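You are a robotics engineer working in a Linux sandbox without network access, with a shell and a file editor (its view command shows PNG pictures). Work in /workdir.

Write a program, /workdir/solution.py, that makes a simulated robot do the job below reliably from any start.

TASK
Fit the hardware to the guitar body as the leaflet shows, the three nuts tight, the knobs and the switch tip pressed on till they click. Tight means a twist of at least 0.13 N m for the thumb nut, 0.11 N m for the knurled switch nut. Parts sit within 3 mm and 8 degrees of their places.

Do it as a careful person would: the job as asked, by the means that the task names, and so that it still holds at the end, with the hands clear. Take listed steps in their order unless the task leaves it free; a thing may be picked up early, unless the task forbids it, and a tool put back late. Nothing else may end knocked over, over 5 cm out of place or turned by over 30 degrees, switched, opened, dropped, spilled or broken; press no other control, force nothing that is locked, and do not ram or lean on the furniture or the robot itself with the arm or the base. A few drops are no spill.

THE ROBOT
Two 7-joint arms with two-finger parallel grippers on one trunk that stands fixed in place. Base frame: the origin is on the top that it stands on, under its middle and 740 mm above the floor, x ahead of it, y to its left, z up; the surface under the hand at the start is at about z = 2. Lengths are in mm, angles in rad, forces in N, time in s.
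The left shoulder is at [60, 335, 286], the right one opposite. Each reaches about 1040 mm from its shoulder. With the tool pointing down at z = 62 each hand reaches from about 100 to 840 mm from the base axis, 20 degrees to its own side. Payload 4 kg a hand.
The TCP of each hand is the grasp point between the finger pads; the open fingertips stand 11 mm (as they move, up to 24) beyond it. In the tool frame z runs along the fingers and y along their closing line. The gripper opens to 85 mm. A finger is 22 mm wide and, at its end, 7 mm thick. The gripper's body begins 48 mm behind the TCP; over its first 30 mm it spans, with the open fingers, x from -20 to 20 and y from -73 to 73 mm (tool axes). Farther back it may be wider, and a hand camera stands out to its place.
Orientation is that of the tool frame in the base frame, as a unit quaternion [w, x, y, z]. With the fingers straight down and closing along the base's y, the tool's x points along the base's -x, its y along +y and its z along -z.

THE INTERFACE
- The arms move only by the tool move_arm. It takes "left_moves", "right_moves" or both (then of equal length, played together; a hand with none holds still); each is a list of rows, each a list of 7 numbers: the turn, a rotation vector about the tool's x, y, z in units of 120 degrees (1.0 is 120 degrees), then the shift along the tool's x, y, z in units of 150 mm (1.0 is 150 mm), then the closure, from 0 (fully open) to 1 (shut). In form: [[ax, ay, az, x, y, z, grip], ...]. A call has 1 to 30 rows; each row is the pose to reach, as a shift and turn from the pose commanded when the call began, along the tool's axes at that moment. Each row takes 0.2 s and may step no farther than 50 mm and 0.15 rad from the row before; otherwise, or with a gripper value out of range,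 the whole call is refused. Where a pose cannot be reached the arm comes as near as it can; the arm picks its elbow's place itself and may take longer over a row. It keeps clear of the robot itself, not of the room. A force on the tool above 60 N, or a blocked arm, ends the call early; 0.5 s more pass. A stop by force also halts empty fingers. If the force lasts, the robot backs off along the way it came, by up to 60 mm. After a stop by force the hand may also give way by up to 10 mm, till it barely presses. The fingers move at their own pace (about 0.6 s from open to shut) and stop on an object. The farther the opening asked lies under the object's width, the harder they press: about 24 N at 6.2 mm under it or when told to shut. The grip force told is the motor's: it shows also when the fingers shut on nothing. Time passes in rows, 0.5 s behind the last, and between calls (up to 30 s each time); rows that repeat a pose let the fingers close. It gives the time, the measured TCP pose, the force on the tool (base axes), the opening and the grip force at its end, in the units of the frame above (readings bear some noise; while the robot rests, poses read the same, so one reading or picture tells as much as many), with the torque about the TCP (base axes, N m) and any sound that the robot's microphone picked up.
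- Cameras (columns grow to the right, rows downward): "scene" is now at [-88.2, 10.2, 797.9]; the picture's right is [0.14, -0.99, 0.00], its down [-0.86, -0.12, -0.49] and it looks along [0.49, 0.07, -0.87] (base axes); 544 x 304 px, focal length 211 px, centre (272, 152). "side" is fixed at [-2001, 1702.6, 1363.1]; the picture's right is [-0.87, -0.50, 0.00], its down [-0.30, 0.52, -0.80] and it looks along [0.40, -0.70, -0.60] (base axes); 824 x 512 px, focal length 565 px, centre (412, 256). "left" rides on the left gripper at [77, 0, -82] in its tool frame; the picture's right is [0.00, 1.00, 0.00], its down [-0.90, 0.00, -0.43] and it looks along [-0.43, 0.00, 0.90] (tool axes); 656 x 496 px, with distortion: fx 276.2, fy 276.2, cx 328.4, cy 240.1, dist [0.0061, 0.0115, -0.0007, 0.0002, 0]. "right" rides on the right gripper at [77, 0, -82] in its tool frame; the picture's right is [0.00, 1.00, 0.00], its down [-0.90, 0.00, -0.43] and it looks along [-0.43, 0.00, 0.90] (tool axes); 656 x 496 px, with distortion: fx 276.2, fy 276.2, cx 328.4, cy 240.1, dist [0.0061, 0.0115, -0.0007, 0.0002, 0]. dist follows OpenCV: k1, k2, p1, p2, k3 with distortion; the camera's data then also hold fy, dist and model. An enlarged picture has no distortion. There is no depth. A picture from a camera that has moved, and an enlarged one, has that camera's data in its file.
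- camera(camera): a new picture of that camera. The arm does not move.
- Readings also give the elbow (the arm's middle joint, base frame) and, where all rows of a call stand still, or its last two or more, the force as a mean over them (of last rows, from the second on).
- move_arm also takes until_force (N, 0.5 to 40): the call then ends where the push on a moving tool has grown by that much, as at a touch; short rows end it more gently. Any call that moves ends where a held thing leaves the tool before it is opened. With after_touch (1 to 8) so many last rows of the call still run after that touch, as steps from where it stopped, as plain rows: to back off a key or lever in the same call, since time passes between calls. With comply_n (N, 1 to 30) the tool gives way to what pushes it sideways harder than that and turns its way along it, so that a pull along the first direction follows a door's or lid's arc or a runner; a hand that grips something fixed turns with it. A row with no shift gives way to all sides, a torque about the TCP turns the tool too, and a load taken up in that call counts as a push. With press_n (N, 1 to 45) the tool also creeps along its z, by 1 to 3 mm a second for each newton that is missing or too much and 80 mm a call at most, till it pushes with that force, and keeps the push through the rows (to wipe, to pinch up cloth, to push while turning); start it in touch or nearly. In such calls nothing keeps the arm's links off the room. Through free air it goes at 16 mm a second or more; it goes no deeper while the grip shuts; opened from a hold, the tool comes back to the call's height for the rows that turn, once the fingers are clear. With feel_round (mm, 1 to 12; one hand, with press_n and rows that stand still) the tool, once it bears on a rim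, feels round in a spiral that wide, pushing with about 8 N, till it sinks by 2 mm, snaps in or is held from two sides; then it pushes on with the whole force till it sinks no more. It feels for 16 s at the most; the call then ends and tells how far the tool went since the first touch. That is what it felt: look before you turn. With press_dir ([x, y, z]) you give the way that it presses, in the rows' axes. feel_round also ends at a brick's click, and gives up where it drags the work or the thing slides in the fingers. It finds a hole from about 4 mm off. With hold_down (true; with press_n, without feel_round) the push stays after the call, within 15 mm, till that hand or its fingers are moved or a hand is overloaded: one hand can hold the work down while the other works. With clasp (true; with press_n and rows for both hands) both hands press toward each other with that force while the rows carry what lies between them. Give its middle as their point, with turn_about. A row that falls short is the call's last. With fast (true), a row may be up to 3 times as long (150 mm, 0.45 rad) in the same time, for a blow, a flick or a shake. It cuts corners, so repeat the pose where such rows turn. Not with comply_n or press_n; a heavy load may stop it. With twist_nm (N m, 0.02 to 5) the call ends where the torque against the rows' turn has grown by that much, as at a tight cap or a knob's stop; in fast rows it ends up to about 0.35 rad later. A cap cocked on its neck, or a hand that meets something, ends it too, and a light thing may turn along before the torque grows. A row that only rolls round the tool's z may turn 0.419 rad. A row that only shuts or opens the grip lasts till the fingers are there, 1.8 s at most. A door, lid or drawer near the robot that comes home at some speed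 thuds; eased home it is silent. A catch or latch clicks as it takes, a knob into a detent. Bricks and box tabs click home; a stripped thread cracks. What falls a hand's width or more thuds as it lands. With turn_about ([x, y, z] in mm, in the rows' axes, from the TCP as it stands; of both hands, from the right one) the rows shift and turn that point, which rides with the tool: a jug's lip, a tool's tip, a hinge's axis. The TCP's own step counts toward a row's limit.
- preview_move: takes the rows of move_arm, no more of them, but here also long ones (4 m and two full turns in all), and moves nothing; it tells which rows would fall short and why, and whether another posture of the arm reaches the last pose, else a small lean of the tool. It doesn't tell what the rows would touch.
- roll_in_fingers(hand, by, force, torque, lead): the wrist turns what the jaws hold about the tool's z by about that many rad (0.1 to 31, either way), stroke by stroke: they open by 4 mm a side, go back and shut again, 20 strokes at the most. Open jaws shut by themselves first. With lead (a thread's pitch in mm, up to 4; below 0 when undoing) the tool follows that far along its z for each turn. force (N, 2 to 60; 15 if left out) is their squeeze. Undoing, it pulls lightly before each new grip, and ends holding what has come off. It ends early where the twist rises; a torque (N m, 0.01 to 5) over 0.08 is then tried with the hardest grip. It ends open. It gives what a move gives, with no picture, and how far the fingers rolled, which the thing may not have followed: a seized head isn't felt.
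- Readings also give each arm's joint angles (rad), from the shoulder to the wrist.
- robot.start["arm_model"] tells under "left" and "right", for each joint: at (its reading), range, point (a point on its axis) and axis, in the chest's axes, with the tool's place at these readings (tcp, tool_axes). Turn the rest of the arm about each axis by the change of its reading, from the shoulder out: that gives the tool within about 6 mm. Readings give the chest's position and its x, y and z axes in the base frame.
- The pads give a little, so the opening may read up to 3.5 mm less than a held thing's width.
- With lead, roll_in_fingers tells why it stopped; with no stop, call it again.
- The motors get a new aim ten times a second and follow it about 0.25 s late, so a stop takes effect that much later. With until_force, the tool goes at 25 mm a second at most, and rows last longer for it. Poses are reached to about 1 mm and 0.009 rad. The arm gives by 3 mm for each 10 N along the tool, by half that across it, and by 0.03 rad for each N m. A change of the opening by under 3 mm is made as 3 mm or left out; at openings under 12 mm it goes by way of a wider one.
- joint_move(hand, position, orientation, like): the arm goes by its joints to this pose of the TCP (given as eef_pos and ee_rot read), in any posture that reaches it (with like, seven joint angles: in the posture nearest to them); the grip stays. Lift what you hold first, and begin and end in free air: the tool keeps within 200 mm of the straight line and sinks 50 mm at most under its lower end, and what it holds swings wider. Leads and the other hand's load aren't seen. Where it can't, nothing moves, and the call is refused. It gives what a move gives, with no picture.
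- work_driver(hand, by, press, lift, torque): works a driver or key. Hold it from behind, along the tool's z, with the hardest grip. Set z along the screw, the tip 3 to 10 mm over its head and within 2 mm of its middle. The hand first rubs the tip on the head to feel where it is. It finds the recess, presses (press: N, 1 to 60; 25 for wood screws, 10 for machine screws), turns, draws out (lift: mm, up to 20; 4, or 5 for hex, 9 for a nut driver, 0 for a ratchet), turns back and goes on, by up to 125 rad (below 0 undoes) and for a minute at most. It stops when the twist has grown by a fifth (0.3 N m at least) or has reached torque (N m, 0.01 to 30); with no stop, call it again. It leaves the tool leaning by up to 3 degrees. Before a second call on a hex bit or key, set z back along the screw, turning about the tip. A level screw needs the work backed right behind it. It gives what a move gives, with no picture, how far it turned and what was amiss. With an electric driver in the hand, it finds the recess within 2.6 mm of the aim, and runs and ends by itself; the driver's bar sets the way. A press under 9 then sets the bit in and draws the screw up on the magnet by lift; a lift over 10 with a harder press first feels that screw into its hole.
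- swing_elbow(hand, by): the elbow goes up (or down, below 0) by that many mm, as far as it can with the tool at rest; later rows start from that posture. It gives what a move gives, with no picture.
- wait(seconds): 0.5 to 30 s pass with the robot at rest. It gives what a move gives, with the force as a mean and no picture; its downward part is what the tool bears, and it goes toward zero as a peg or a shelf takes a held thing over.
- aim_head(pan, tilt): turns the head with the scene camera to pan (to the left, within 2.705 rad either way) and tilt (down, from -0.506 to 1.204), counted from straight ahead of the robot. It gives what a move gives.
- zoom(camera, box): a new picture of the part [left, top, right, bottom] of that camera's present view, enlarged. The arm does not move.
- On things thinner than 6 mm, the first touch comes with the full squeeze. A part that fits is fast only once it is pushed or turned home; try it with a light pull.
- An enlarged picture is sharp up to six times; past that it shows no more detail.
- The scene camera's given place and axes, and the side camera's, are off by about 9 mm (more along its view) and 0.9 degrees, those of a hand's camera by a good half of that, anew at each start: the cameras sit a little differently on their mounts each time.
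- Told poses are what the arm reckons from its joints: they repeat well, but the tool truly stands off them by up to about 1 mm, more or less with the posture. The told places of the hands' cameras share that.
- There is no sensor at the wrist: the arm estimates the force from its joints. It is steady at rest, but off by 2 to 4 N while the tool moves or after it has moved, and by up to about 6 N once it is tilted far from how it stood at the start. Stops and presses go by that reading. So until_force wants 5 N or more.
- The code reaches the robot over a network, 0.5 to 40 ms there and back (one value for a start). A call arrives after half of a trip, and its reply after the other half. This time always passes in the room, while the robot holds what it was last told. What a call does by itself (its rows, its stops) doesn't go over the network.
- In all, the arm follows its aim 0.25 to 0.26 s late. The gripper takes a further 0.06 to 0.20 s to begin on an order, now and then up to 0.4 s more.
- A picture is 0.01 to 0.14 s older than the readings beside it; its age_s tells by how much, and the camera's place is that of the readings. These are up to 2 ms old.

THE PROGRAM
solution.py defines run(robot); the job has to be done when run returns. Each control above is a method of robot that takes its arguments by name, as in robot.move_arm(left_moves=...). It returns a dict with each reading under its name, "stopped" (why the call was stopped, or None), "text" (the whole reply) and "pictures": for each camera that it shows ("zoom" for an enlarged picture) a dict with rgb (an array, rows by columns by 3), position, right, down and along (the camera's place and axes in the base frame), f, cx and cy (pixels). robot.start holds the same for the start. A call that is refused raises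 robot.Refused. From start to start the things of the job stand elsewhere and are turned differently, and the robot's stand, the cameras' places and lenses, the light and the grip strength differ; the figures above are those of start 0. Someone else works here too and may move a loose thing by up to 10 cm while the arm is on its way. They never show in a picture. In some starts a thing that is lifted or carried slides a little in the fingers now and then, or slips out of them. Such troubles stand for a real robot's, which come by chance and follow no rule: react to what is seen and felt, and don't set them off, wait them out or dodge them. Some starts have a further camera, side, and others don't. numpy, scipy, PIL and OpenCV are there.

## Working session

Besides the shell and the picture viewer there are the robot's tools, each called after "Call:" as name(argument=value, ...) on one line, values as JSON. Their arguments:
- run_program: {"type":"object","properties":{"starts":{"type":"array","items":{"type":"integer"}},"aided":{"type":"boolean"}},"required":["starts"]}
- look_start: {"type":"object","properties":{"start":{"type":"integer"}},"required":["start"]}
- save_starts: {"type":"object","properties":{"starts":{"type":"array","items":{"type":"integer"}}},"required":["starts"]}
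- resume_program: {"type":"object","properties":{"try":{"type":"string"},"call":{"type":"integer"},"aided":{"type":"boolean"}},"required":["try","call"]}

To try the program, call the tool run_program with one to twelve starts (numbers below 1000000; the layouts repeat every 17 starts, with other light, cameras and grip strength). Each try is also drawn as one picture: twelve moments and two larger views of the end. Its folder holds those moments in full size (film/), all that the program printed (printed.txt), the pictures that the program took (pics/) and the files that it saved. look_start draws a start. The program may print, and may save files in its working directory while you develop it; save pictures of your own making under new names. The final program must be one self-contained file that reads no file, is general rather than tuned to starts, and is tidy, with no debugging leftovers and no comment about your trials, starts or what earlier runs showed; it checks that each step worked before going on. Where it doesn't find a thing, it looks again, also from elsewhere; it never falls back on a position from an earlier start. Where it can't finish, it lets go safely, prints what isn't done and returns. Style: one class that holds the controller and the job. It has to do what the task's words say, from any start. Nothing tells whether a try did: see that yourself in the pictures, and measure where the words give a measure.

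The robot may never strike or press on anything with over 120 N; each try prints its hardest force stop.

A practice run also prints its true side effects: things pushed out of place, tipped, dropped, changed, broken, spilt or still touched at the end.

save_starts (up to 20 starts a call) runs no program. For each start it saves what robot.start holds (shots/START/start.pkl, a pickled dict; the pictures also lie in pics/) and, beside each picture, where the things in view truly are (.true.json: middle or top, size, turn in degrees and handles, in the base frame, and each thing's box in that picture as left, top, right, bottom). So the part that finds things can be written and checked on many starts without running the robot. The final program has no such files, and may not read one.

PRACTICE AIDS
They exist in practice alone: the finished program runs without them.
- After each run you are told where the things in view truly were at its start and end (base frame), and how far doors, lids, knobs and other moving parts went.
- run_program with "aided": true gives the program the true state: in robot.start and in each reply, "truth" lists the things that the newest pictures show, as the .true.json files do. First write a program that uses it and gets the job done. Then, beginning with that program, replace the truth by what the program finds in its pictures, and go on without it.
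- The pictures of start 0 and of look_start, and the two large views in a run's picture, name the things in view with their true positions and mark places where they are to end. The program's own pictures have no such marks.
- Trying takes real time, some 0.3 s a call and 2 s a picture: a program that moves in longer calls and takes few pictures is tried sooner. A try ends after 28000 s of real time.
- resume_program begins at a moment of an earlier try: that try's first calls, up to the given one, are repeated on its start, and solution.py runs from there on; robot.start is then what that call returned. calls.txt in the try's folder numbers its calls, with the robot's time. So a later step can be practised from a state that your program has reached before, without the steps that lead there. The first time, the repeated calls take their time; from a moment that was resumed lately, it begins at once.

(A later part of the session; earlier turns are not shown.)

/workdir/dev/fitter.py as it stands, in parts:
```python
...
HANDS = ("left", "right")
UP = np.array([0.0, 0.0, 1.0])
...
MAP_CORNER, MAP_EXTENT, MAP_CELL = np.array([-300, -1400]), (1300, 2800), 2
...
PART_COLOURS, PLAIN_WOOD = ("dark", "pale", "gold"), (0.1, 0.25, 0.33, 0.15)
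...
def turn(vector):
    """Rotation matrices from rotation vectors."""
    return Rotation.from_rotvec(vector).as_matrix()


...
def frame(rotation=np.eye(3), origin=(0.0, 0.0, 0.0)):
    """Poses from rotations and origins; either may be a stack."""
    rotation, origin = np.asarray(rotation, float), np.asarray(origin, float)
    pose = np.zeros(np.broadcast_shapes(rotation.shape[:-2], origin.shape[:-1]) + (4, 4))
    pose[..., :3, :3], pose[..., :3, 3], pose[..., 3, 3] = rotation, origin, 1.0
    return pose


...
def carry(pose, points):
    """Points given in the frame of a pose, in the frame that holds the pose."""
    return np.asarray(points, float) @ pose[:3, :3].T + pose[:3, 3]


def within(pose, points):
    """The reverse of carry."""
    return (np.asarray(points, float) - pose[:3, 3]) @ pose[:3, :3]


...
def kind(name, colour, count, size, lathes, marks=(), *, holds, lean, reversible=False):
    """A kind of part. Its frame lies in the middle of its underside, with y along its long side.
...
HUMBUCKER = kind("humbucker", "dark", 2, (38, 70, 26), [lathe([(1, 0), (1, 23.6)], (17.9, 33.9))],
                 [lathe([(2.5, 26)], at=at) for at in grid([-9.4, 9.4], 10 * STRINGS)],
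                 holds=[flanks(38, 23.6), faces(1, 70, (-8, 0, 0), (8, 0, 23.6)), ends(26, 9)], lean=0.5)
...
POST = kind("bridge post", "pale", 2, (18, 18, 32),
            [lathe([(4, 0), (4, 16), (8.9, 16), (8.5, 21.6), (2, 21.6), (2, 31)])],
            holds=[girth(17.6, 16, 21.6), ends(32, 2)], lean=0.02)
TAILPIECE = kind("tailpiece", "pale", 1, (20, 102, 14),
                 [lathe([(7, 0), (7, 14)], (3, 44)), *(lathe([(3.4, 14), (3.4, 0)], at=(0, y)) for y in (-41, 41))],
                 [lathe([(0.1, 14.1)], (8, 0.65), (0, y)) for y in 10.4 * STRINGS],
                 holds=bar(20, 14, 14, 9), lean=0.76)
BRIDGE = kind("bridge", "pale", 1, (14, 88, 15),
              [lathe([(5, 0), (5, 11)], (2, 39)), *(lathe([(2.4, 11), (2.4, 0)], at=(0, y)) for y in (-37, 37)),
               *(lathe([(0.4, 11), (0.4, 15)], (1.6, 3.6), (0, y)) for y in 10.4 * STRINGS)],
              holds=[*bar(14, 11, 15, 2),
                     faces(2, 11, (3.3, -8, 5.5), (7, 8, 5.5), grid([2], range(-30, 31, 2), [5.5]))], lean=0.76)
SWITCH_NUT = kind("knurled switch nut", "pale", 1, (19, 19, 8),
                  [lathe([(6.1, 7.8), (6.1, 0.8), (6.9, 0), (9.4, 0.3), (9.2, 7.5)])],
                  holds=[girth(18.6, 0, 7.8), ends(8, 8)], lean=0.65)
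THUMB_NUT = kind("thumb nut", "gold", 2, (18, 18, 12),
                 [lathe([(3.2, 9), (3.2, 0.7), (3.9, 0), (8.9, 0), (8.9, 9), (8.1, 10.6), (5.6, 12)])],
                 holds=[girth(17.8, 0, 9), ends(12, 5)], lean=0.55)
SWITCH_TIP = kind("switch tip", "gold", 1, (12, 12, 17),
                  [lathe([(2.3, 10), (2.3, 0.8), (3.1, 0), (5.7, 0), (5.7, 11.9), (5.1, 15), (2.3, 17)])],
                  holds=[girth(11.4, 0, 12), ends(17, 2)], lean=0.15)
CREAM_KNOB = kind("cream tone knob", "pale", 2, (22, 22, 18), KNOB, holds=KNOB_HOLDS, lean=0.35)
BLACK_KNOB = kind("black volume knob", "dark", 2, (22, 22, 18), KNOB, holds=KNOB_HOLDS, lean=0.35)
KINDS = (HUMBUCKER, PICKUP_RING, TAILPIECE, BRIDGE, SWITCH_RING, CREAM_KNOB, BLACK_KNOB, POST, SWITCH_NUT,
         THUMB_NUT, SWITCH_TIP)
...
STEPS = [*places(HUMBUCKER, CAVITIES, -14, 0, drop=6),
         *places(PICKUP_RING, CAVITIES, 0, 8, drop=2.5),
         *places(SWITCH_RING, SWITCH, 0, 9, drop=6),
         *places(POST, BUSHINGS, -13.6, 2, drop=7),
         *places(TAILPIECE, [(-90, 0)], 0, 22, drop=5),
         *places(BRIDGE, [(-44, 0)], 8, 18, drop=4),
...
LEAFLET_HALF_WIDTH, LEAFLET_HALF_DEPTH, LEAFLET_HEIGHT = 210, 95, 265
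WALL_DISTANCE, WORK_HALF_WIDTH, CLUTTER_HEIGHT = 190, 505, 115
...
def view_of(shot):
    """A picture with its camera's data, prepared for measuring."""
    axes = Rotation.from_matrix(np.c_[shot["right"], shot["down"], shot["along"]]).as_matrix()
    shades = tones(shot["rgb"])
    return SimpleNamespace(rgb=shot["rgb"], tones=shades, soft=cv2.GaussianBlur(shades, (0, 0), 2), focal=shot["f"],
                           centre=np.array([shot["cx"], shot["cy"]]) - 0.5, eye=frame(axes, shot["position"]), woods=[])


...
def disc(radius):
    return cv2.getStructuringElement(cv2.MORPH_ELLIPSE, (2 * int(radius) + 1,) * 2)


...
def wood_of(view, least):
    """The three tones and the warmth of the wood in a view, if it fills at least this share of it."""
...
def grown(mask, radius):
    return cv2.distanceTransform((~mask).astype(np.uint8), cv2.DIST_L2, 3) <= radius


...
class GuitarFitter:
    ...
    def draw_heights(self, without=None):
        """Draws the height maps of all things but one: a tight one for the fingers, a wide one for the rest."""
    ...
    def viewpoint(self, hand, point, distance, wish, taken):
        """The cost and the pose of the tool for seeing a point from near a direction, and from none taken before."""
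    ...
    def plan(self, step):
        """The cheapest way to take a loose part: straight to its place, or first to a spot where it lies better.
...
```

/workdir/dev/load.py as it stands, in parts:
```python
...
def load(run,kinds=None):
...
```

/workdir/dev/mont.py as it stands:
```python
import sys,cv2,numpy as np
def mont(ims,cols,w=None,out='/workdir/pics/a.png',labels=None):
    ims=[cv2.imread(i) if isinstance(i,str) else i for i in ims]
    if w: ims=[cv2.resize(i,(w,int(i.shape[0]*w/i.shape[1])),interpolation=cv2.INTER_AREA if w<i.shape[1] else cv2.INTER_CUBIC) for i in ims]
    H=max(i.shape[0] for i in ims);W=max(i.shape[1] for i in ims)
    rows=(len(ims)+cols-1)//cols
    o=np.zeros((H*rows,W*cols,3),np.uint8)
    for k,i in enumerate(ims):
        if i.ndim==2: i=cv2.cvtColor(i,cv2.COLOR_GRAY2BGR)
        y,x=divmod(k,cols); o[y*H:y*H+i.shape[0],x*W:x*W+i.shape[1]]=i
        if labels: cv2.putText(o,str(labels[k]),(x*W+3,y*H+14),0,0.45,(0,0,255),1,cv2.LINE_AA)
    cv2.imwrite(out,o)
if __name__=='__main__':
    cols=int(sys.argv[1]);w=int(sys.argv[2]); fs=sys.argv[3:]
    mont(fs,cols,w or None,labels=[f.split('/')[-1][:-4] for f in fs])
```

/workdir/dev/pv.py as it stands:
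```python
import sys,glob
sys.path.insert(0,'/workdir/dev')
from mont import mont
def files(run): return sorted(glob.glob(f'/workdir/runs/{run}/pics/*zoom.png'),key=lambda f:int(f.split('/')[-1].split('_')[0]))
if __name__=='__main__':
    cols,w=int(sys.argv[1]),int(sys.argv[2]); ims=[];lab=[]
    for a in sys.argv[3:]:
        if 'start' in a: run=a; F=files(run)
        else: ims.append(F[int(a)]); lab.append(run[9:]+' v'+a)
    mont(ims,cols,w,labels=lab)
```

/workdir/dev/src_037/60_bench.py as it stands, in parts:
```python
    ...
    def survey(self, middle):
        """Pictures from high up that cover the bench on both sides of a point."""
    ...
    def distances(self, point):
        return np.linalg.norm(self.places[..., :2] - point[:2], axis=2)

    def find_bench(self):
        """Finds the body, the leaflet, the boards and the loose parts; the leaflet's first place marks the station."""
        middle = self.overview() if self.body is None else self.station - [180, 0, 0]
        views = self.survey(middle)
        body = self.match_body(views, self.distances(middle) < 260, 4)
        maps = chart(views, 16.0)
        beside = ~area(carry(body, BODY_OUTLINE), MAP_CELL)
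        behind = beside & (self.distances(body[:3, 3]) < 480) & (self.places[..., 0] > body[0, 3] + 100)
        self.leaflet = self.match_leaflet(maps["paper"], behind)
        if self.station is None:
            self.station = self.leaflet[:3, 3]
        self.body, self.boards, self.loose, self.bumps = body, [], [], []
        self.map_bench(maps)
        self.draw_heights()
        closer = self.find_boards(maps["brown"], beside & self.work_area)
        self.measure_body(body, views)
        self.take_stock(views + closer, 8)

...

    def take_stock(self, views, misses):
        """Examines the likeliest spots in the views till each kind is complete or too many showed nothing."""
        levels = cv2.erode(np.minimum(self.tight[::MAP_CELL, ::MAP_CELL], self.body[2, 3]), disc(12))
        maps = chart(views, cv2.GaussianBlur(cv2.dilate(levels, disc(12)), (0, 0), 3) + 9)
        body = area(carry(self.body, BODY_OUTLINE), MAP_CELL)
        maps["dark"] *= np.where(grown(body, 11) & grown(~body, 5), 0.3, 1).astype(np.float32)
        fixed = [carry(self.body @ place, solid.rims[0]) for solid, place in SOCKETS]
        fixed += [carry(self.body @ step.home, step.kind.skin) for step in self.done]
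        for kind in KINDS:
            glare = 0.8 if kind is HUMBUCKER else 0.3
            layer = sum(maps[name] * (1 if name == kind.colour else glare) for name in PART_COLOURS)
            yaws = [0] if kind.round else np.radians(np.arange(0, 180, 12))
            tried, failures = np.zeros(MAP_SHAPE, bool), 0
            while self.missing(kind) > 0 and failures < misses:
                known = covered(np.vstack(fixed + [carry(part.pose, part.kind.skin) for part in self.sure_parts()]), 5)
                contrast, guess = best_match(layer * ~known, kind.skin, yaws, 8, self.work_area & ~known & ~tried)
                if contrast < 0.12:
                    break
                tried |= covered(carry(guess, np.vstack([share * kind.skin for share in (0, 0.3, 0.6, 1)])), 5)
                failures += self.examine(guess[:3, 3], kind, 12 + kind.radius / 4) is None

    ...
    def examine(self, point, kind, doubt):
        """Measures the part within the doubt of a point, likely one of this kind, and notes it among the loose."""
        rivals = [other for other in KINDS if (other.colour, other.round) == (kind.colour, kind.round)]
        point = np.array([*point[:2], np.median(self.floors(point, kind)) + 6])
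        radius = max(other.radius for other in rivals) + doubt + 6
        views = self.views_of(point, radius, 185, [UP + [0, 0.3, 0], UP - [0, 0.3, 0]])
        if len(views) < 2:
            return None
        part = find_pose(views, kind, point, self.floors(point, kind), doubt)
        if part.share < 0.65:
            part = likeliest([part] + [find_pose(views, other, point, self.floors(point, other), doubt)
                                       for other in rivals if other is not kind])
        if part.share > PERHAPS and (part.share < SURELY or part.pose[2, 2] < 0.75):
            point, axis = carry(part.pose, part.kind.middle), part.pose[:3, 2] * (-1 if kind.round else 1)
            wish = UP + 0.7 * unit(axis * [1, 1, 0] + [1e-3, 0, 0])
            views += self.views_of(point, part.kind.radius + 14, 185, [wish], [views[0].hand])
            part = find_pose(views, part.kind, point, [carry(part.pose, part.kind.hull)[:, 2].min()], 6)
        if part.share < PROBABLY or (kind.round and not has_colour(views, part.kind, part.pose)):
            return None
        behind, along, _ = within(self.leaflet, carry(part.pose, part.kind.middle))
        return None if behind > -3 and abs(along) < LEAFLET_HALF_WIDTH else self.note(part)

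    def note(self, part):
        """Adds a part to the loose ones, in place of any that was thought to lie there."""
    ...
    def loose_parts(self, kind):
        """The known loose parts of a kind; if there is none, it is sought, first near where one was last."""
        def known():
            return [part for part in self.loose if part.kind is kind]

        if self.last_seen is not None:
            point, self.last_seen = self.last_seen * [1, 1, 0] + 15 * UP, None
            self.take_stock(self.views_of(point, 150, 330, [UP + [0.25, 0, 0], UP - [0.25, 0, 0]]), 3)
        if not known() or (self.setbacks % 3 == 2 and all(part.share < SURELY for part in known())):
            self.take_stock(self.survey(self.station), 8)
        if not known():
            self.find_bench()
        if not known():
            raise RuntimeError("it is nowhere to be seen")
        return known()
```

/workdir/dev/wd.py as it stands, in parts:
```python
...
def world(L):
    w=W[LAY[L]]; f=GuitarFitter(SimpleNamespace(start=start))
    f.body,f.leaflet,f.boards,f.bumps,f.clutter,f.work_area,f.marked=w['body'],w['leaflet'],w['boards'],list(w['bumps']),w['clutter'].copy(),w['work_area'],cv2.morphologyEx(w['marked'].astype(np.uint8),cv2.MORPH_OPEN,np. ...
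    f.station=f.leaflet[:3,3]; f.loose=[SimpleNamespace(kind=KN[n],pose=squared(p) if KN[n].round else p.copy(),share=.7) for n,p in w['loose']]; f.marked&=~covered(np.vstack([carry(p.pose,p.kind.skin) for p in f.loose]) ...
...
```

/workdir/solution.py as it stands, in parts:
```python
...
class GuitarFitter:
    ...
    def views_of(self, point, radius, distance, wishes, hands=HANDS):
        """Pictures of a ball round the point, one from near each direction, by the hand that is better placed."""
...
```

View /workdir/pics/a.png

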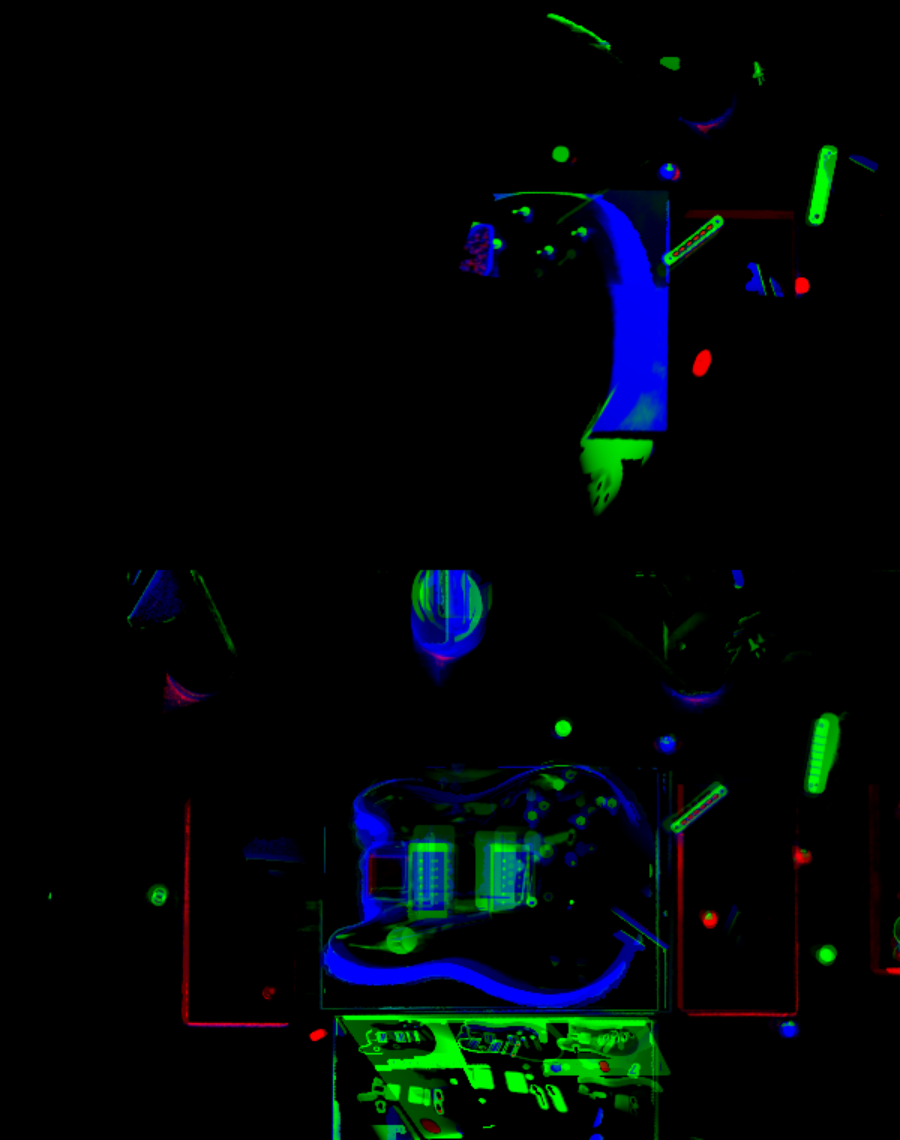

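```bash
cd /workdir/dev; export OMP_NUM_THREADS=1 OPENBLAS_NUM_THREADS=1; python3 - <<'E'
p='src/60_bench.py'; s=open(p).read()
a="""        levels = cv2.erode(np.minimum(self.tight[::MAP_CELL, ::MAP_CELL], self.body[2, 3]), disc(12))
"""
b="""        levels = np.minimum(self.tight[::MAP_CELL, ::MAP_CELL], self.body[2, 3]) * self.work_area
        levels = cv2.erode(levels, disc(12))
"""
assert a in s; s=s.replace(a,b)
a="""        maps["dark"] *= np.where(grown(body, 11) & grown(~body, 5), 0.3, 1).astype(np.float32)
"""
b=a+"""        open_bench = ~grown(self.clutter > CLUTTER_HEIGHT, 3) & (self.column_distance > 60)
"""
print(s.count(a))
a="""        return None if behind > -3 and abs(along) < LEAFLET_HALF_WIDTH else self.note(part)
"""
b="""        printed = behind > -3 and abs(along) < LEAFLET_HALF_WIDTH
        return None if printed or self.is_fitted(part) else self.note(part)

    def is_fitted(self, part):
        \"\"\"Tells whether a sighting is of a part that is home already.\"\"\"
        misses = [within(self.body @ step.home, carry(part.pose, part.kind.middle)) - step.kind.middle
                  for step in self.done if step.kind.round == part.kind.round]
        return any(np.hypot(*miss[:2]) < 5 and abs(miss[2]) < 4 for miss in misses)
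"""
assert a in s; s=s.replace(a,b)
open(p,'w').write(s)
E
cat mock.py | head -80
```

```text
1
from wd import *
import fitter
class Refused(Exception): pass
class Mock:
    Refused=Refused
    def __init__(s): s.start=start; s.st=dict(start); s.rng=np.random.default_rng(1); s.n=0
    def pose(s,h):
        w,x,y,z=s.st[h+'_ee_rot']; return frame(Rotation.from_quat([x,y,z,w]).as_matrix(),s.st[h+'_eef_pos'])
    def out(s,**k): s.st={**s.st,'stopped':None,'text':'','heard':'',**k}; return s.st
    def move_arm(s,**k):
        h='left' if 'left_moves' in k else 'right'; R=np.array(k[h+'_moves']); assert len(R)<=30; s.n+=len(R)
        P=frame(turn(R[:,:3]*np.radians(120)),R[:,3:6]*150); D=np.linalg.inv(np.r_[[np.eye(4)],P[:-1]])@P
        assert np.linalg.norm(D[:,:3,3],axis=1).max()<50 and np.linalg.norm(rotvec(D),axis=1).max()<.15
        p=s.pose(h)@P[-1]; x,y,z,w=Rotation.from_matrix(p[:3,:3]).as_quat(); wd=85*(1-R[-1,6])
        if wd==0: wd=getattr(s,'w',0)
        return s.out(**{h+'_eef_pos':list(p[:3,3]),h+'_ee_rot':[w,x,y,z],h+'_grip_width':wd},heard='snap' if k.get('until_force',0)>30 and s.rng.random()<2 else '')
    def preview_move(s,**k): return dict(text='')
    def wait(s,**k): return s.out()
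    def joint_move(s,**k): return s.out()
    def roll_in_fingers(s,**k): return s.out(stopped='the twist at the wrist rose to the torque asked for' if s.rng.random()<2 else 'nothing')
f=world(int(sys.argv[1])); m=f.robot=Mock(); f.prepare=lambda:True
f.look=lambda h,p,r:SimpleNamespace(tool=f.aim[h],eye=f.aim[h]@CAMERA_MOUNT)
S=lambda k,p:SimpleNamespace(kind=k,pose=p,share=.8,merit=-p[2,3])
fitter.refit=lambda v,k,p,*a:S(k,p); fitter.search=lambda v,p,*a:p; fitter.fit=lambda v,p,*a:p; fitter.edge_support=lambda *a:(1,1)
from tp4 import settle
_pick=f.pick
def pick(p):
    m.w=p.width; m.drag=False
    if p.cost>6 or not p.direct: print(f"pick {p.part.kind.name} {p.part.pose[:3,3].round()} T{tilt(p.part.pose):.0f} {p.hand} w{p.width} direct={p.direct} cost{p.cost:.0f} tilt{np.degrees(tilt_of(p.pose)):.0f} strain{f.strain(p.hand,p.pose):.1f}")
    _pick(p)
_play=f.play
def play(h,poses,opening=None,**k):
    f.intend(h,opening); path=np.array(f.steps([f.aim[h]]+list(poses),8.)); w=f.held[h].width if f.held[h] else 85*(1-f.closure[h])
    r=height_over(f.tight,path,hand_points(w)); r2=height_over(f.tight,path,finger_points(w,0))
    if r.min()<2 or (r2.min()<-4.5 and not k and not {'set_fingers','press_home'}&{x.function for x in inspect.stack()[1:4]}): print('   CLOSE',h,round(r.min()),round(r2.min()),path[r.argmin()][:3,3].round(),path[r2.argmin()][:3,3].round(),len(f.done),[x.function for x in inspect.stack()[1:5]])
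    return _play(h,poses,opening,**k)
import inspect; f.play=play
f.pick=pick; _lg=f.let_go
def lg(h,o):
    if f.held[h]: m.last=f.aim[h]@np.linalg.inv(f.held[h].grip)
    _lg(h,o)
f.let_go=lg; _dr=f.drag
def dr(p): m.last=p.pose; m.drag=True; m.w=0; print('drag',p.kind.name,p.pose[:3,3].round()); _dr(p)
f.drag=dr
def ex(pt,k,d=14):
    p=settle(k,m.last); p[:2,3]+=pt[:2]-carry(p,k.middle)[:2]; return f.note(S(k,p))
f.examine=ex
for k in KINDS:
    while f.missing(k)>0: f.note(S(k,frame(origin=[p for p in f.free_spots(k) if p[0]>120][0])))
f.run()
```

```bash
cd /workdir/dev; export OMP_NUM_THREADS=1 OPENBLAS_NUM_THREADS=1; python3 - <<'E'
p='src/60_bench.py'; s=open(p).read()
s=s.replace("""                  for step in self.done if step.kind.round == part.kind.round]
        return any(np.hypot(*miss[:2]) < 5 and abs(miss[2]) < 4 for miss in misses)""","""                  for step in self.done if step.kind is part.kind]
        return any(np.hypot(*miss[:2]) < 6 and abs(miss[2]) < 10 for miss in misses)""")
a="""        for kind in KINDS:
            glare = 0.8 if kind is HUMBUCKER else 0.3
            layer = sum(maps[name] * (1 if name == kind.colour else glare) for name in PART_COLOURS)
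"""
b="""        bare = ~self.under_leaflet(self.places, 10)
        for kind in KINDS:
            glare = 0.8 if kind is HUMBUCKER else 0.3
            layer = bare * sum(maps[name] * (1 if name == kind.colour else glare) for name in PART_COLOURS)
"""
assert a in s; s=s.replace(a,b)
a="""        behind, along, _ = within(self.leaflet, carry(part.pose, part.kind.middle))
        printed = behind > -3 and abs(along) < LEAFLET_HALF_WIDTH
        return None if printed or self.is_fitted(part) else self.note(part)
"""
b="""        if self.under_leaflet(carry(part.pose, part.kind.middle), 3) or self.is_fitted(part):
            return None
        return self.note(part)

    def under_leaflet(self, points, margin):
        behind, along, _ = np.moveaxis(within(self.leaflet, points), -1, 0)
        return (behind > -margin) & (np.abs(along) < LEAFLET_HALF_WIDTH + margin)
"""
assert a in s; s=s.replace(a,b)
open(p,'w').write(s)
E
./build.sh; cat wd.py; cat > t514.py <<'E'
from wd import *
from pv import files
import json
F=files('037_start514')
def V(i):
    d=json.load(open(F[i][:-3]+'json')); d['rgb']=cv2.imread(F[i])[...,::-1].copy(); v=view_of(d); v.woods=[]; v.hand='left'; return v
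vs={i:V(i) for i in [130,131,132,*range(142,154)]}
woods=[w for w in (wood_of(vs[i],0.4) for i in range(142,154)) if w]
for v in vs.values(): v.woods=woods
f=world(4); print(f.body[:3,3],f.leaflet[:3,3])
f.done=STEPS[:6]; f.loose=[p for p in f.loose if p.kind in (TAILPIECE,BRIDGE,CREAM_KNOB,BLACK_KNOB,THUMB_NUT,SWITCH_NUT,SWITCH_TIP)]; f.draw_heights()
f.missing=lambda k: k is POST
def ex(p,k,d): print('  examine',p.round()); return None
f.examine=ex
for idx in ([131,132],range(142,154)):
    print(idx); f.take_stock([vs[i] for i in idx],8)
for yaw in (0,60,120,180,240,300):
    pose=frame(turn(np.radians(yaw)*UP)@turn([0,1.3,0]),[0,0,0]); pose[:3,3]=np.array([36,412,0])-carry(pose,POST.middle)*[1,1,0]-carry(pose,POST.hull)[:,2].min()*UP
    f.loose=[p for p in f.loose if p.kind is not POST]; f.last_seen=None
    f.note(SimpleNamespace(kind=POST,pose=pose,share=.8)); p=f.plan(STEPS[6]); print(yaw,p and (p.hand,p.direct,round(p.cost,1),p.pose[:3,2].round(2)))
for h in HANDS: print(h,[f.viewpoint(h,np.array([36,412,6.]),185,UP+[0,s,0],[])[0] for s in (.3,-.3)])
E
python3 t514.py
```

```text
from load import *
start=pickle.load(open('/workdir/shots/0/start.pkl','rb'))
W=pickle.load(open('/workdir/dev/worlds.pkl','rb')); KN={k.name:k for k in KINDS}
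LAY={int(r.split('start')[1])%17:r for r in W}
def world(L):
    w=W[LAY[L]]; f=GuitarFitter(SimpleNamespace(start=start))
    f.body,f.leaflet,f.boards,f.bumps,f.clutter,f.work_area,f.marked=w['body'],w['leaflet'],w['boards'],list(w['bumps']),w['clutter'].copy(),w['work_area'],cv2.morphologyEx(w['marked'].astype(np.uint8),cv2.MORPH_OPEN,np.ones((3,3),np.uint8))>0
    f.station=f.leaflet[:3,3]; f.loose=[SimpleNamespace(kind=KN[n],pose=squared(p) if KN[n].round else p.copy(),share=.7) for n,p in w['loose']]; f.marked&=~covered(np.vstack([carry(p.pose,p.kind.skin) for p in f.loose]),14); f.draw_heights(); return f
def tilt(p): return np.degrees(angle_between(p[:3,2],UP))
[350.83  67.3   46.25] [536.  60.   0.]
[131, 132]
  examine [286. 286.   0.]
  examine [ 34. 408.   0.]
  examine [520. 184.   0.]
  examine [430. 280.   0.]
  examine [312. 410.   0.]
  examine [222. 152.   0.]
  examine [294. 408.   0.]
  examine [504. 236.   0.]
range(142, 154)
  examine [218. 128.   0.]
  examine [334. 116.   0.]
  examine [446. -96.   0.]
  examine [318. 136.   0.]
  examine [372.  32.   0.]
  examine [430. -42.   0.]
  examine [178. 512.   0.]
  examine [396. -68.   0.]
0 None
60 ('left', True, np.float64(5.9), array([-0.35, -0.61, -0.71]))
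120 ('left', True, np.float64(11.6), array([ 0.46, -0.55, -0.7 ]))
180 None
240 ('left', False, np.float64(17.7), array([-0.36, -0.62, -0.7 ]))
300 None
left [np.float64(1.1769784891353854), np.float64(3.5612341578360382)]
right [np.float64(5.568015126700853), np.float64(4.489493026122894)]
```

```bash
cd /workdir/dev; export OMP_NUM_THREADS=1 OPENBLAS_NUM_THREADS=1; python3 - <<'E'
p='src/60_bench.py'; s=open(p).read()
def rep(a,b):
    global s
    assert s.count(a)==1,a; s=s.replace(a,b)
rep('''    def take_stock(self, views, misses):
        """Examines the likeliest spots in the views till each kind is complete or too many showed nothing."""
''','''    def take_stock(self, views, misses, region):
        """Examines the likeliest spots of a region till each kind is complete or too many showed nothing."""
''')
rep("yaws, 8, self.work_area & ~known & ~tried)","yaws, 8, region & ~known & ~tried)")
rep("self.take_stock(views + closer, 8)","self.take_stock(views + closer, 8, self.work_area)")
rep("""            self.take_stock(self.views_of(point, 150, 330, [UP + [0.25, 0, 0], UP - [0.25, 0, 0]]), 3)
""","""            views = self.views_of(point, 150, 330, [UP + [0.25, 0, 0], UP - [0.25, 0, 0]])
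            self.take_stock(views, 3, self.work_area & (self.distances(point) < 180))
""")
rep("self.take_stock(self.survey(self.station), 8)","self.take_stock(self.survey(self.station), 6 + 2 * self.setbacks, self.work_area)")
open(p,'w').write(s)
E
./build.sh; grep -n "take_stock" src/*.py; sed -i 's/f.take_stock(\[vs\[i\] for i in idx\],8)/f.take_stock([vs[i] for i in idx],4,f.work_area\&(f.distances(np.array([93,421,0]))<(180 if len(idx)==2 else 9999)))/' t514.py; python3 t514.py | head -12; (timeout 200 python3 mock.py 4 2>&1 | tail -4); awk 'length>120' ../solution.py | wc -l; diff -r src src_037
```

```text
src/60_bench.py:61:        self.take_stock(views + closer, 8, self.work_area)
src/60_bench.py:118:    def take_stock(self, views, misses, region):
src/60_bench.py:212:            self.take_stock(views, 3, self.work_area & (self.distances(point) < 180))
src/60_bench.py:214:            self.take_stock(self.survey(self.station), 6 + 2 * self.setbacks, self.work_area)
[350.83  67.3   46.25] [536.  60.   0.]
[131, 132]
  examine [ 34. 408.   0.]
range(142, 154)
  examine [218. 128.   0.]
  examine [334. 116.   0.]
  examine [446. -96.   0.]
  examine [318. 136.   0.]
0 None
60 ('left', True, np.float64(5.9), array([-0.35, -0.61, -0.71]))
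120 ('left', True, np.float64(11.6), array([ 0.46, -0.55, -0.7 ]))
180 None
drag switch tip [ 567. -180.    4.]
pick switch tip [ 573. -194.    5.] T90 right w17 direct=False cost16 tilt40 strain0.2
pick switch tip [ 356. -248.   23.] T90 left w11.4 direct=True cost7 tilt50 strain0.1
All parts are fitted.
0
diff -r src/60_bench.py src_037/60_bench.py
61c61
<         self.take_stock(views + closer, 8, self.work_area)
---
>         self.take_stock(views + closer, 8)
118,121c118,120
<     def take_stock(self, views, misses, region):
<         """Examines the likeliest spots of a region till each kind is complete or too many showed nothing."""
<         levels = np.minimum(self.tight[::MAP_CELL, ::MAP_CELL], self.body[2, 3]) * self.work_area
<         levels = cv2.erode(levels, disc(12))
---
>     def take_stock(self, views, misses):
>         """Examines the likeliest spots in the views till each kind is complete or too many showed nothing."""
>         levels = cv2.erode(np.minimum(self.tight[::MAP_CELL, ::MAP_CELL], self.body[2, 3]), disc(12))
127d125
<         bare = ~self.under_leaflet(self.places, 10)
130c128
<             layer = bare * sum(maps[name] * (1 if name == kind.colour else glare) for name in PART_COLOURS)
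---
>             layer = sum(maps[name] * (1 if name == kind.colour else glare) for name in PART_COLOURS)
135c133
<                 contrast, guess = best_match(layer * ~known, kind.skin, yaws, 8, region & ~known & ~tried)
---
>                 contrast, guess = best_match(layer * ~known, kind.skin, yaws, 8, self.work_area & ~known & ~tried)
166,178c164,165
<         if self.under_leaflet(carry(part.pose, part.kind.middle), 3) or self.is_fitted(part):
<             return None
<         return self.note(part)
< 
<     def under_leaflet(self, points, margin):
<         behind, along, _ = np.moveaxis(within(self.leaflet, points), -1, 0)
<         return (behind > -margin) & (np.abs(along) < LEAFLET_HALF_WIDTH + margin)
< 
<     def is_fitted(self, part):
<         """Tells whether a sighting is of a part that is home already."""
<         misses = [within(self.body @ step.home, carry(part.pose, part.kind.middle)) - step.kind.middle
<                   for step in self.done if step.kind is part.kind]
<         return any(np.hypot(*miss[:2]) < 6 and abs(miss[2]) < 10 for miss in misses)
---
>         behind, along, _ = within(self.leaflet, carry(part.pose, part.kind.middle))
>         return None if behind > -3 and abs(along) < LEAFLET_HALF_WIDTH else self.note(part)
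211,212c198
<             views = self.views_of(point, 150, 330, [UP + [0.25, 0, 0], UP - [0.25, 0, 0]])
<             self.take_stock(views, 3, self.work_area & (self.distances(point) < 180))
---
>             self.take_stock(self.views_of(point, 150, 330, [UP + [0.25, 0, 0], UP - [0.25, 0, 0]]), 3)
214c200
<             self.take_stock(self.survey(self.station), 6 + 2 * self.setbacks, self.work_area)
---
>             self.take_stock(self.survey(self.station), 8)
```

```bash
cd /workdir/dev; export OMP_NUM_THREADS=1 OPENBLAS_NUM_THREADS=1; sed -i 's/6 + 2 \* self.setbacks, self.work_area/8 + self.setbacks, self.work_area/' src/60_bench.py; ./build.sh; rm -rf src_038; cp -r src src_038; cp ../solution.py sol_038.py; python3 -m pyflakes ../solution.py 2>&1 | head; grep -n "8 + self.setbacks" ../solution.py; tail -3 ../solution.py
```

```text
python3.13: No module named pyflakes
1490:            self.take_stock(self.survey(self.station), 8 + self.setbacks, self.work_area)

def run(robot):
    GuitarFitter(robot).run()
```

Call:
run_program(starts=[522,523,524,525,538])

```text
start 522: the program ran to its end; ended at 2402 s after 972 calls; force stops 0; side effects: none; picture: runs/038_start522/film.png
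truly, at the start (base frame, mm): guitar body middle [364.0, 7.0, 37.0], turned -90.0 degrees; humbucker middle [375.0, -386.0, 31.0], turned -61.0 degrees; pickup ring middle [461.0, -316.0, 22.0], turned -103.0 degrees; humbucker middle [175.0, -252.0, 13.0], turned -169.0 degrees; pickup ring middle [561.0, -507.0, 4.0], turned 23.0 degrees; bridge post middle [261.0, 448.0, 16.0], turned -25.0 degrees; bridge middle [590.0, 303.0, 7.0], turned 114.0 degrees; tailpiece middle [470.0, 293.0, 25.0], turned -46.0 degrees; switch ring middle [558.0, -342.0, 27.0], turned -103.0 degrees; thumb nut middle [400.0, 243.0, 7.0], turned 133.0 degrees; black volume knob middle [441.0, 458.0, 9.0], turned -121.0 degrees; cream tone knob middle [207.0, 411.0, 9.0], turned -170.0 degrees; black volume knob middle [197.0, 309.0, 9.0], turned -86.0 degrees; cream tone knob middle [307.0, 461.0, 11.0], turned 2.0 degrees; knob board middle [375.0, 335.0, 9.0], turned -90.0 degrees; guitar leaflet middle [635.0, 12.0, 133.0], turned -89.0 degrees
truly, at the end (base frame, mm): guitar body middle [364.0, 7.0, 37.0], turned -90.0 degrees; humbucker middle [365.0, -74.0, 45.0], turned -90.0 degrees; pickup ring middle [365.0, 24.0, 50.0], turned -90.0 degrees; humbucker middle [365.0, 24.0, 45.0], turned -90.0 degrees; pickup ring middle [365.0, -74.0, 50.0], turned -90.0 degrees; bridge post middle [402.0, 68.0, 48.0], turned -127.0 degrees; bridge middle [365.0, 68.0, 61.0], turned 90.0 degrees; tailpiece middle [365.0, 114.0, 53.0], turned -90.0 degrees; switch ring middle [456.0, -113.0, 47.0], turned -82.0 degrees; thumb nut middle [406.0, 114.0, 66.0], turned -13.0 degrees; black volume knob middle [273.0, 66.0, 57.0], turned -112.0 degrees; cream tone knob middle [235.0, 98.0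, 57.0], turned 137.0 degrees; black volume knob middle [279.0, 126.0, 57.0], turned 78.0 degrees; cream tone knob middle [257.0, 164.0, 57.0], turned -159.0 degrees; valve shield middle [287.0, 616.0, 56.0], turned -90.0 degrees; pilot jewel middle [241.0, 602.0, 38.0], turned -90.0 degrees
All parts are fitted.

start 523: the program ran to its end; ended at 4809 s after 1907 calls; force stops 0; side effects: none; picture: runs/038_start523/film.png
truly, at the start (base frame, mm): guitar body middle [344.0, -7.0, 37.0], turned -88.0 degrees; humbucker middle [171.0, -361.0, 13.0], turned -168.0 degrees; pickup ring middle [467.0, -440.0, 4.0], turned -173.0 degrees; humbucker middle [309.0, -366.0, 31.0], turned -69.0 degrees; pickup ring middle [551.0, -362.0, 15.0], turned 28.0 degrees; bridge post middle [312.0, 246.0, 16.0], turned 102.0 degrees; bridge middle [592.0, 330.0, 7.0], turned -84.0 degrees; tailpiece middle [431.0, 435.0, 10.0], turned 90.0 degrees; switch ring middle [483.0, -279.0, 27.0], turned -90.0 degrees; black volume knob middle [235.0, 401.0, 27.0], turned -100.0 degrees; cream tone knob middle [311.0, 446.0, 9.0], turned -107.0 degrees; cream tone knob middle [481.0, 319.0, 27.0], turned -83.0 degrees; switch tip middle [399.0, -245.0, 23.0], turned 162.0 degrees; knob board middle [375.0, 335.0, 9.0], turned -90.0 degrees; guitar leaflet middle [634.0, 10.0, 133.0], turned -90.0 degrees; pickup board middle [375.0, -315.0, 16.0], turned -90.0 degrees
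truly, at the end (base frame, mm): guitar body middle [339.0, -12.0, 37.0], turned -86.0 degrees; humbucker middle [345.0, -92.0, 45.0], turned 94.0 degrees; pickup ring middle [345.0, -93.0, 50.0], turned -86.0 degrees; bridge post middle [298.0, 47.0, 48.0], turned 150.0 degrees; humbucker middle [338.0, 5.0, 45.0], turned -86.0 degrees; pickup ring middle [338.0, 5.0, 50.0], turned 94.0 degrees; bridge post middle [372.0, 52.0, 48.0], turned 102.0 degrees; bridge middle [335.0, 49.0, 61.0], turned -86.0 degrees; tailpiece middle [332.0, 95.0, 53.0], turned -86.0 degrees; black volume knob middle [235.0, 401.0, 27.0], turned -100.0 degrees; cream tone knob middle [221.0, 137.0, 57.0], turned -176.0 degrees; thumb nut middle [373.0, 98.0, 66.0], turned -4.0 degrees; cream tone knob middle [204.0, 69.0, 57.0], turned -132.0 degrees; valve shield middle [287.0, 616.0, 56.0], turned -90.0 degrees; pilot jewel middle [241.0, 602.0, 38.0], turned -90.0 degrees; patch plug middle [114.0, -769.0, 6.0], turned 4.0 degrees
pickup ring: it slipped out of the fingers
pickup ring: the fingers did not close on it as they should
knurled switch nut: it is not home yet
knurled switch nut: it is not home yet
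cream tone knob: it does not sit on its place
cream tone knob: it does not come free
cream tone knob: it does not come free
cream tone knob: it does not come free
cream tone knob: it does not come free
cream tone knob: it does not come free
cream tone knob: it does not come free
cream tone knob: it does not come free
cream tone knob: it does not come free
cream tone knob: it does not come free
cream tone knob: it does not come free
cream tone knob: it does not come free
cream tone knob: it does not come free
Not fitted: cream tone knob, black volume knob, black volume knob

start 524: the program ran to its end; ended at 1965 s after 855 calls; force stops 0; side effects: none; picture: runs/038_start524/film.png
truly, at the start (base frame, mm): guitar body middle [220.0, -593.0, 37.0], turned 178.0 degrees; humbucker middle [554.0, -1002.0, 13.0], turned 136.0 degrees; pickup ring middle [164.0, -864.0, 4.0], turned -154.0 degrees; humbucker middle [407.0, -840.0, 31.0], turned 71.0 degrees; pickup ring middle [229.0, -1042.0, 4.0], turned -73.0 degrees; bridge middle [291.0, -346.0, 21.0], turned -56.0 degrees; tailpiece middle [440.0, -138.0, 10.0], turned -106.0 degrees; switch ring middle [489.0, -856.0, 27.0], turned -88.0 degrees; black volume knob middle [435.0, -269.0, 27.0], turned 27.0 degrees; cream tone knob middle [466.0, -355.0, 10.0], turned 65.0 degrees; thumb nut middle [393.0, -246.0, 24.0], turned 101.0 degrees; black volume knob middle [381.0, -301.0, 27.0], turned -110.0 degrees; cream tone knob middle [550.0, -252.0, 9.0], turned -112.0 degrees; knurled switch nut middle [326.0, -835.0, 22.0], turned -122.0 degrees; switch tip middle [340.0, -868.0, 24.0], turned 161.0 degrees; valve shield middle [435.0, 16.0, 56.0], turned -90.0 degrees
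truly, at the end (base frame, mm): guitar body middle [220.0, -593.0, 37.0], turned 178.0 degrees; humbucker middle [139.0, -591.0, 45.0], turned -3.0 degrees; pickup ring middle [236.0, -595.0, 50.0], turned 178.0 degrees; bridge post middle [280.0, -633.0, 48.0], turned 46.0 degrees; humbucker middle [237.0, -595.0, 45.0], turned -2.0 degrees; pickup ring middle [140.0, -592.0, 50.0], turned 177.0 degrees; bridge middle [282.0, -597.0, 61.0], turned 178.0 degrees; tailpiece middle [327.0, -598.0, 53.0], turned 178.0 degrees; switch ring middle [98.0, -681.0, 47.0], turned -113.0 degrees; thumb nut middle [326.0, -639.0, 66.0], turned 94.0 degrees; black volume knob middle [283.0, -504.0, 57.0], turned -24.0 degrees; cream tone knob middle [381.0, -492.0, 57.0], turned -60.0 degrees; thumb nut middle [329.0, -557.0, 66.0], turned 26.0 degrees; black volume knob middle [342.0, -512.0, 57.0], turned -150.0 degrees; cream tone knob middle [316.0, -467.0, 57.0], turned -144.0 degrees; knurled switch nut middle [98.0, -681.0, 52.0], turned -139.0 degrees
All parts are fitted.

start 525: the program ran to its end; ended at 1957 s after 826 calls; force stops 0; side effects: none; picture: runs/038_start525/film.png
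truly, at the start (base frame, mm): guitar body middle [365.0, -93.0, 37.0], turned -90.0 degrees; humbucker middle [175.0, -333.0, 13.0], turned 179.0 degrees; pickup ring middle [383.0, -376.0, 22.0], turned -90.0 degrees; humbucker middle [416.0, -445.0, 31.0], turned 110.0 degrees; pickup ring middle [260.0, -518.0, 4.0], turned 84.0 degrees; bridge post middle [477.0, 143.0, 16.0], turned -17.0 degrees; bridge middle [186.0, 334.0, 7.0], turned 118.0 degrees; tailpiece middle [391.0, 369.0, 7.0], turned -45.0 degrees; switch ring middle [483.0, -379.0, 27.0], turned -90.0 degrees; thumb nut middle [254.0, 279.0, 24.0], turned 10.0 degrees; black volume knob middle [302.0, 333.0, 9.0], turned 60.0 degrees; cream tone knob middle [592.0, 244.0, 9.0], turned -127.0 degrees; thumb nut middle [514.0, 258.0, 24.0], turned 44.0 degrees; black volume knob middle [305.0, 217.0, 27.0], turned 30.0 degrees; knurled switch nut middle [290.0, -381.0, 22.0], turned -159.0 degrees; switch tip middle [548.0, -360.0, 6.0], turned -82.0 degrees
truly, at the end (base frame, mm): guitar body middle [364.0, -94.0, 37.0], turned -90.0 degrees; humbucker middle [365.0, -174.0, 45.0], turned 90.0 degrees; pickup ring middle [365.0, -75.0, 50.0], turned -90.0 degrees; humbucker middle [365.0, -76.0, 45.0], turned 90.0 degrees; pickup ring middle [365.0, -174.0, 50.0], turned -90.0 degrees; bridge post middle [402.0, -32.0, 48.0], turned -25.0 degrees; bridge middle [365.0, -32.0, 61.0], turned 90.0 degrees; tailpiece middle [365.0, 14.0, 53.0], turned 90.0 degrees; thumb nut middle [324.0, 14.0, 66.0], turned -21.0 degrees; black volume knob middle [279.0, 26.0, 57.0], turned 43.0 degrees; cream tone knob middle [256.0, 64.0, 57.0], turned 179.0 degrees; thumb nut middle [406.0, 14.0, 66.0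], turned -3.0 degrees; black volume knob middle [273.0, -34.0, 57.0], turned 23.0 degrees; cream tone knob middle [235.0, -2.0, 57.0], turned -36.0 degrees; switch tip middle [457.0, -212.0, 68.0], turned -76.0 degrees; amp chassis middle [338.0, 770.0, 59.0], turned -90.0 degrees
All parts are fitted.

start 538: the program ran to its end; ended at 2142 s after 913 calls; force stops 0; side effects: none; picture: runs/038_start538/film.png
truly, at the start (base frame, mm): guitar body middle [364.0, 7.0, 37.0], turned -90.0 degrees; humbucker middle [448.0, -405.0, 25.0], turned -129.0 degrees; pickup ring middle [596.0, -292.0, 4.0], turned -150.0 degrees; humbucker middle [187.0, -304.0, 13.0], turned 32.0 degrees; pickup ring middle [378.0, -254.0, 22.0], turned 112.0 degrees; bridge middle [577.0, 315.0, 7.0], turned -153.0 degrees; tailpiece middle [499.0, 335.0, 25.0], turned 0.0 degrees; switch ring middle [483.0, -279.0, 27.0], turned -90.0 degrees; thumb nut middle [462.0, 252.0, 6.0], turned 30.0 degrees; black volume knob middle [238.0, 329.0, 27.0], turned 85.0 degrees; cream tone knob middle [453.0, 367.0, 27.0], turned 81.0 degrees; thumb nut middle [424.0, 432.0, 6.0], turned -71.0 degrees; black volume knob middle [208.0, 392.0, 9.0], turned 26.0 degrees; cream tone knob middle [324.0, 456.0, 9.0], turned 162.0 degrees; knurled switch nut middle [545.0, -234.0, 4.0], turned 143.0 degrees; switch tip middle [303.0, -331.0, 24.0], turned 125.0 degrees
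truly, at the end (base frame, mm): guitar body middle [364.0, 6.0, 37.0], turned -90.0 degrees; humbucker middle [365.0, 24.0, 45.0], turned -90.0 degrees; pickup ring middle [365.0, 23.0, 50.0], turned -90.0 degrees; humbucker middle [364.0, -74.0, 45.0], turned -90.0 degrees; pickup ring middle [365.0, -74.0, 50.0], turned 90.0 degrees; bridge post middle [328.0, 68.0, 48.0], turned -175.0 degrees; bridge middle [365.0, 68.0, 61.0], turned 90.0 degrees; tailpiece middle [366.0, 113.0, 53.0], turned -90.0 degrees; switch ring middle [456.0, -113.0, 47.0], turned -60.0 degrees; thumb nut middle [406.0, 113.0, 66.0], turned 61.0 degrees; black volume knob middle [273.0, 66.0, 57.0], turned 75.0 degrees; cream tone knob middle [235.0, 98.0, 57.0], turned 25.0 degrees; thumb nut middle [324.0, 114.0, 66.0], turned 132.0 degrees; black volume knob middle [280.0, 126.0, 57.0], turned -27.0 degrees; cream tone knob middle [258.0, 164.0, 57.0], turned 91.0 degrees; valve shield middle [287.0, 616.0, 56.0], turned -90.0 degrees
humbucker: it slipped out of the fingers
switch tip: it is not home yet
switch tip: it is not home yet
All parts are fitted.
```

```bash
cd /workdir/dev; cmp ../solution.py sol_038.py && echo "solution.py is the version of run 038"; python3 - <<'E'
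from pv import files
calls=[l.split() for l in open('/workdir/runs/038_start523/calls.txt')]
z=[c for c in calls if c[3]=='zoom']
print(len(z),len(files('038_start523')))
print([(c[0],c[1]) for c in calls if c[3].startswith('roll')])
print(' '.join(f"{i}:{c[0]}:{float(c[1]):.0f}" for i,c in enumerate(z) if 2500<float(c[1])<3350))
E
ls -la --time-style=full-iso /workdir/runs | tail -5
```

```text
solution.py is the version of run 038
462 462
[('763', '1545.4'), ('775', '1619.6'), ('776', '1689.7'), ('777', '1759.3'), ('778', '1829.0'), ('779', '1899.5'), ('792', '1986.8'), ('793', '2038.7'), ('826', '2160.7'), ('827', '2230.5'), ('828', '2269.7'), ('880', '2419.0'), ('881', '2489.4'), ('882', '2536.4')]
195:887:2541 196:890:2543 197:900:2576 198:908:2587 199:911:2589 200:914:2593 201:926:2618 202:929:2620 203:933:2632 204:941:2646 205:944:2648 206:947:2652 207:959:2676 208:962:2679 209:965:2687 210:973:2700 211:976:2703 212:979:2708 213:997:2758 214:1000:2760 215:1003:2762 216:1006:2764 217:1009:2784 218:1012:2786 219:1016:2794 220:1022:2805 221:1025:2808 222:1028:2823 223:1031:2827 224:1034:2829 225:1037:2845 226:1040:2848 227:1043:2851 228:1046:2863 229:1049:2865 230:1052:2878 231:1055:2883 232:1064:2896 233:1067:2900 234:1070:2904 235:1073:2907 236:1076:2923 237:1079:2926 238:1082:2929 239:1085:2943 240:1088:2947 241:1091:2950 242:1094:2971 243:1103:2982 244:1107:2990 245:1110:2994 246:1113:2996 247:1116:3016 248:1119:3020 249:1122:3022 250:1125:3036 251:1128:3040 252:1131:3043 253:1134:3064 254:1143:3077 255:1146:3081 256:1149:3086 257:1152:3088 258:1155:3103 259:1158:3106 260:1161:3121 261:1164:3124 262:1167:3127 263:1171:3154 264:1181:3173 265:1184:3176 266:1187:3180 267:1190:3182 268:1193:3198 269:1196:3200 270:1199:3219 271:1213:3257 272:1217:3264 273:1220:3266 274:1223:3271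 275:1226:3274 276:1229:3278 277:1232:3281 278:1240:3302 279:1246:3315 280:1249:3318 281:1256:3337 282:1259:3342
drwxr-xr-x   4 agent agent 4096 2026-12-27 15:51:21.581679229 +0000 038_start522
drwxr-xr-x   4 agent agent 4096 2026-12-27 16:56:45.761679229 +0000 038_start523
drwxr-xr-x   4 agent agent 4096 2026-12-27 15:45:14.785679229 +0000 038_start524
drwxr-xr-x   4 agent agent 4096 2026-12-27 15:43:39.397679229 +0000 038_start525
drwxr-xr-x   4 agent agent 4096 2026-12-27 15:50:15.609679229 +0000 038_start538
```

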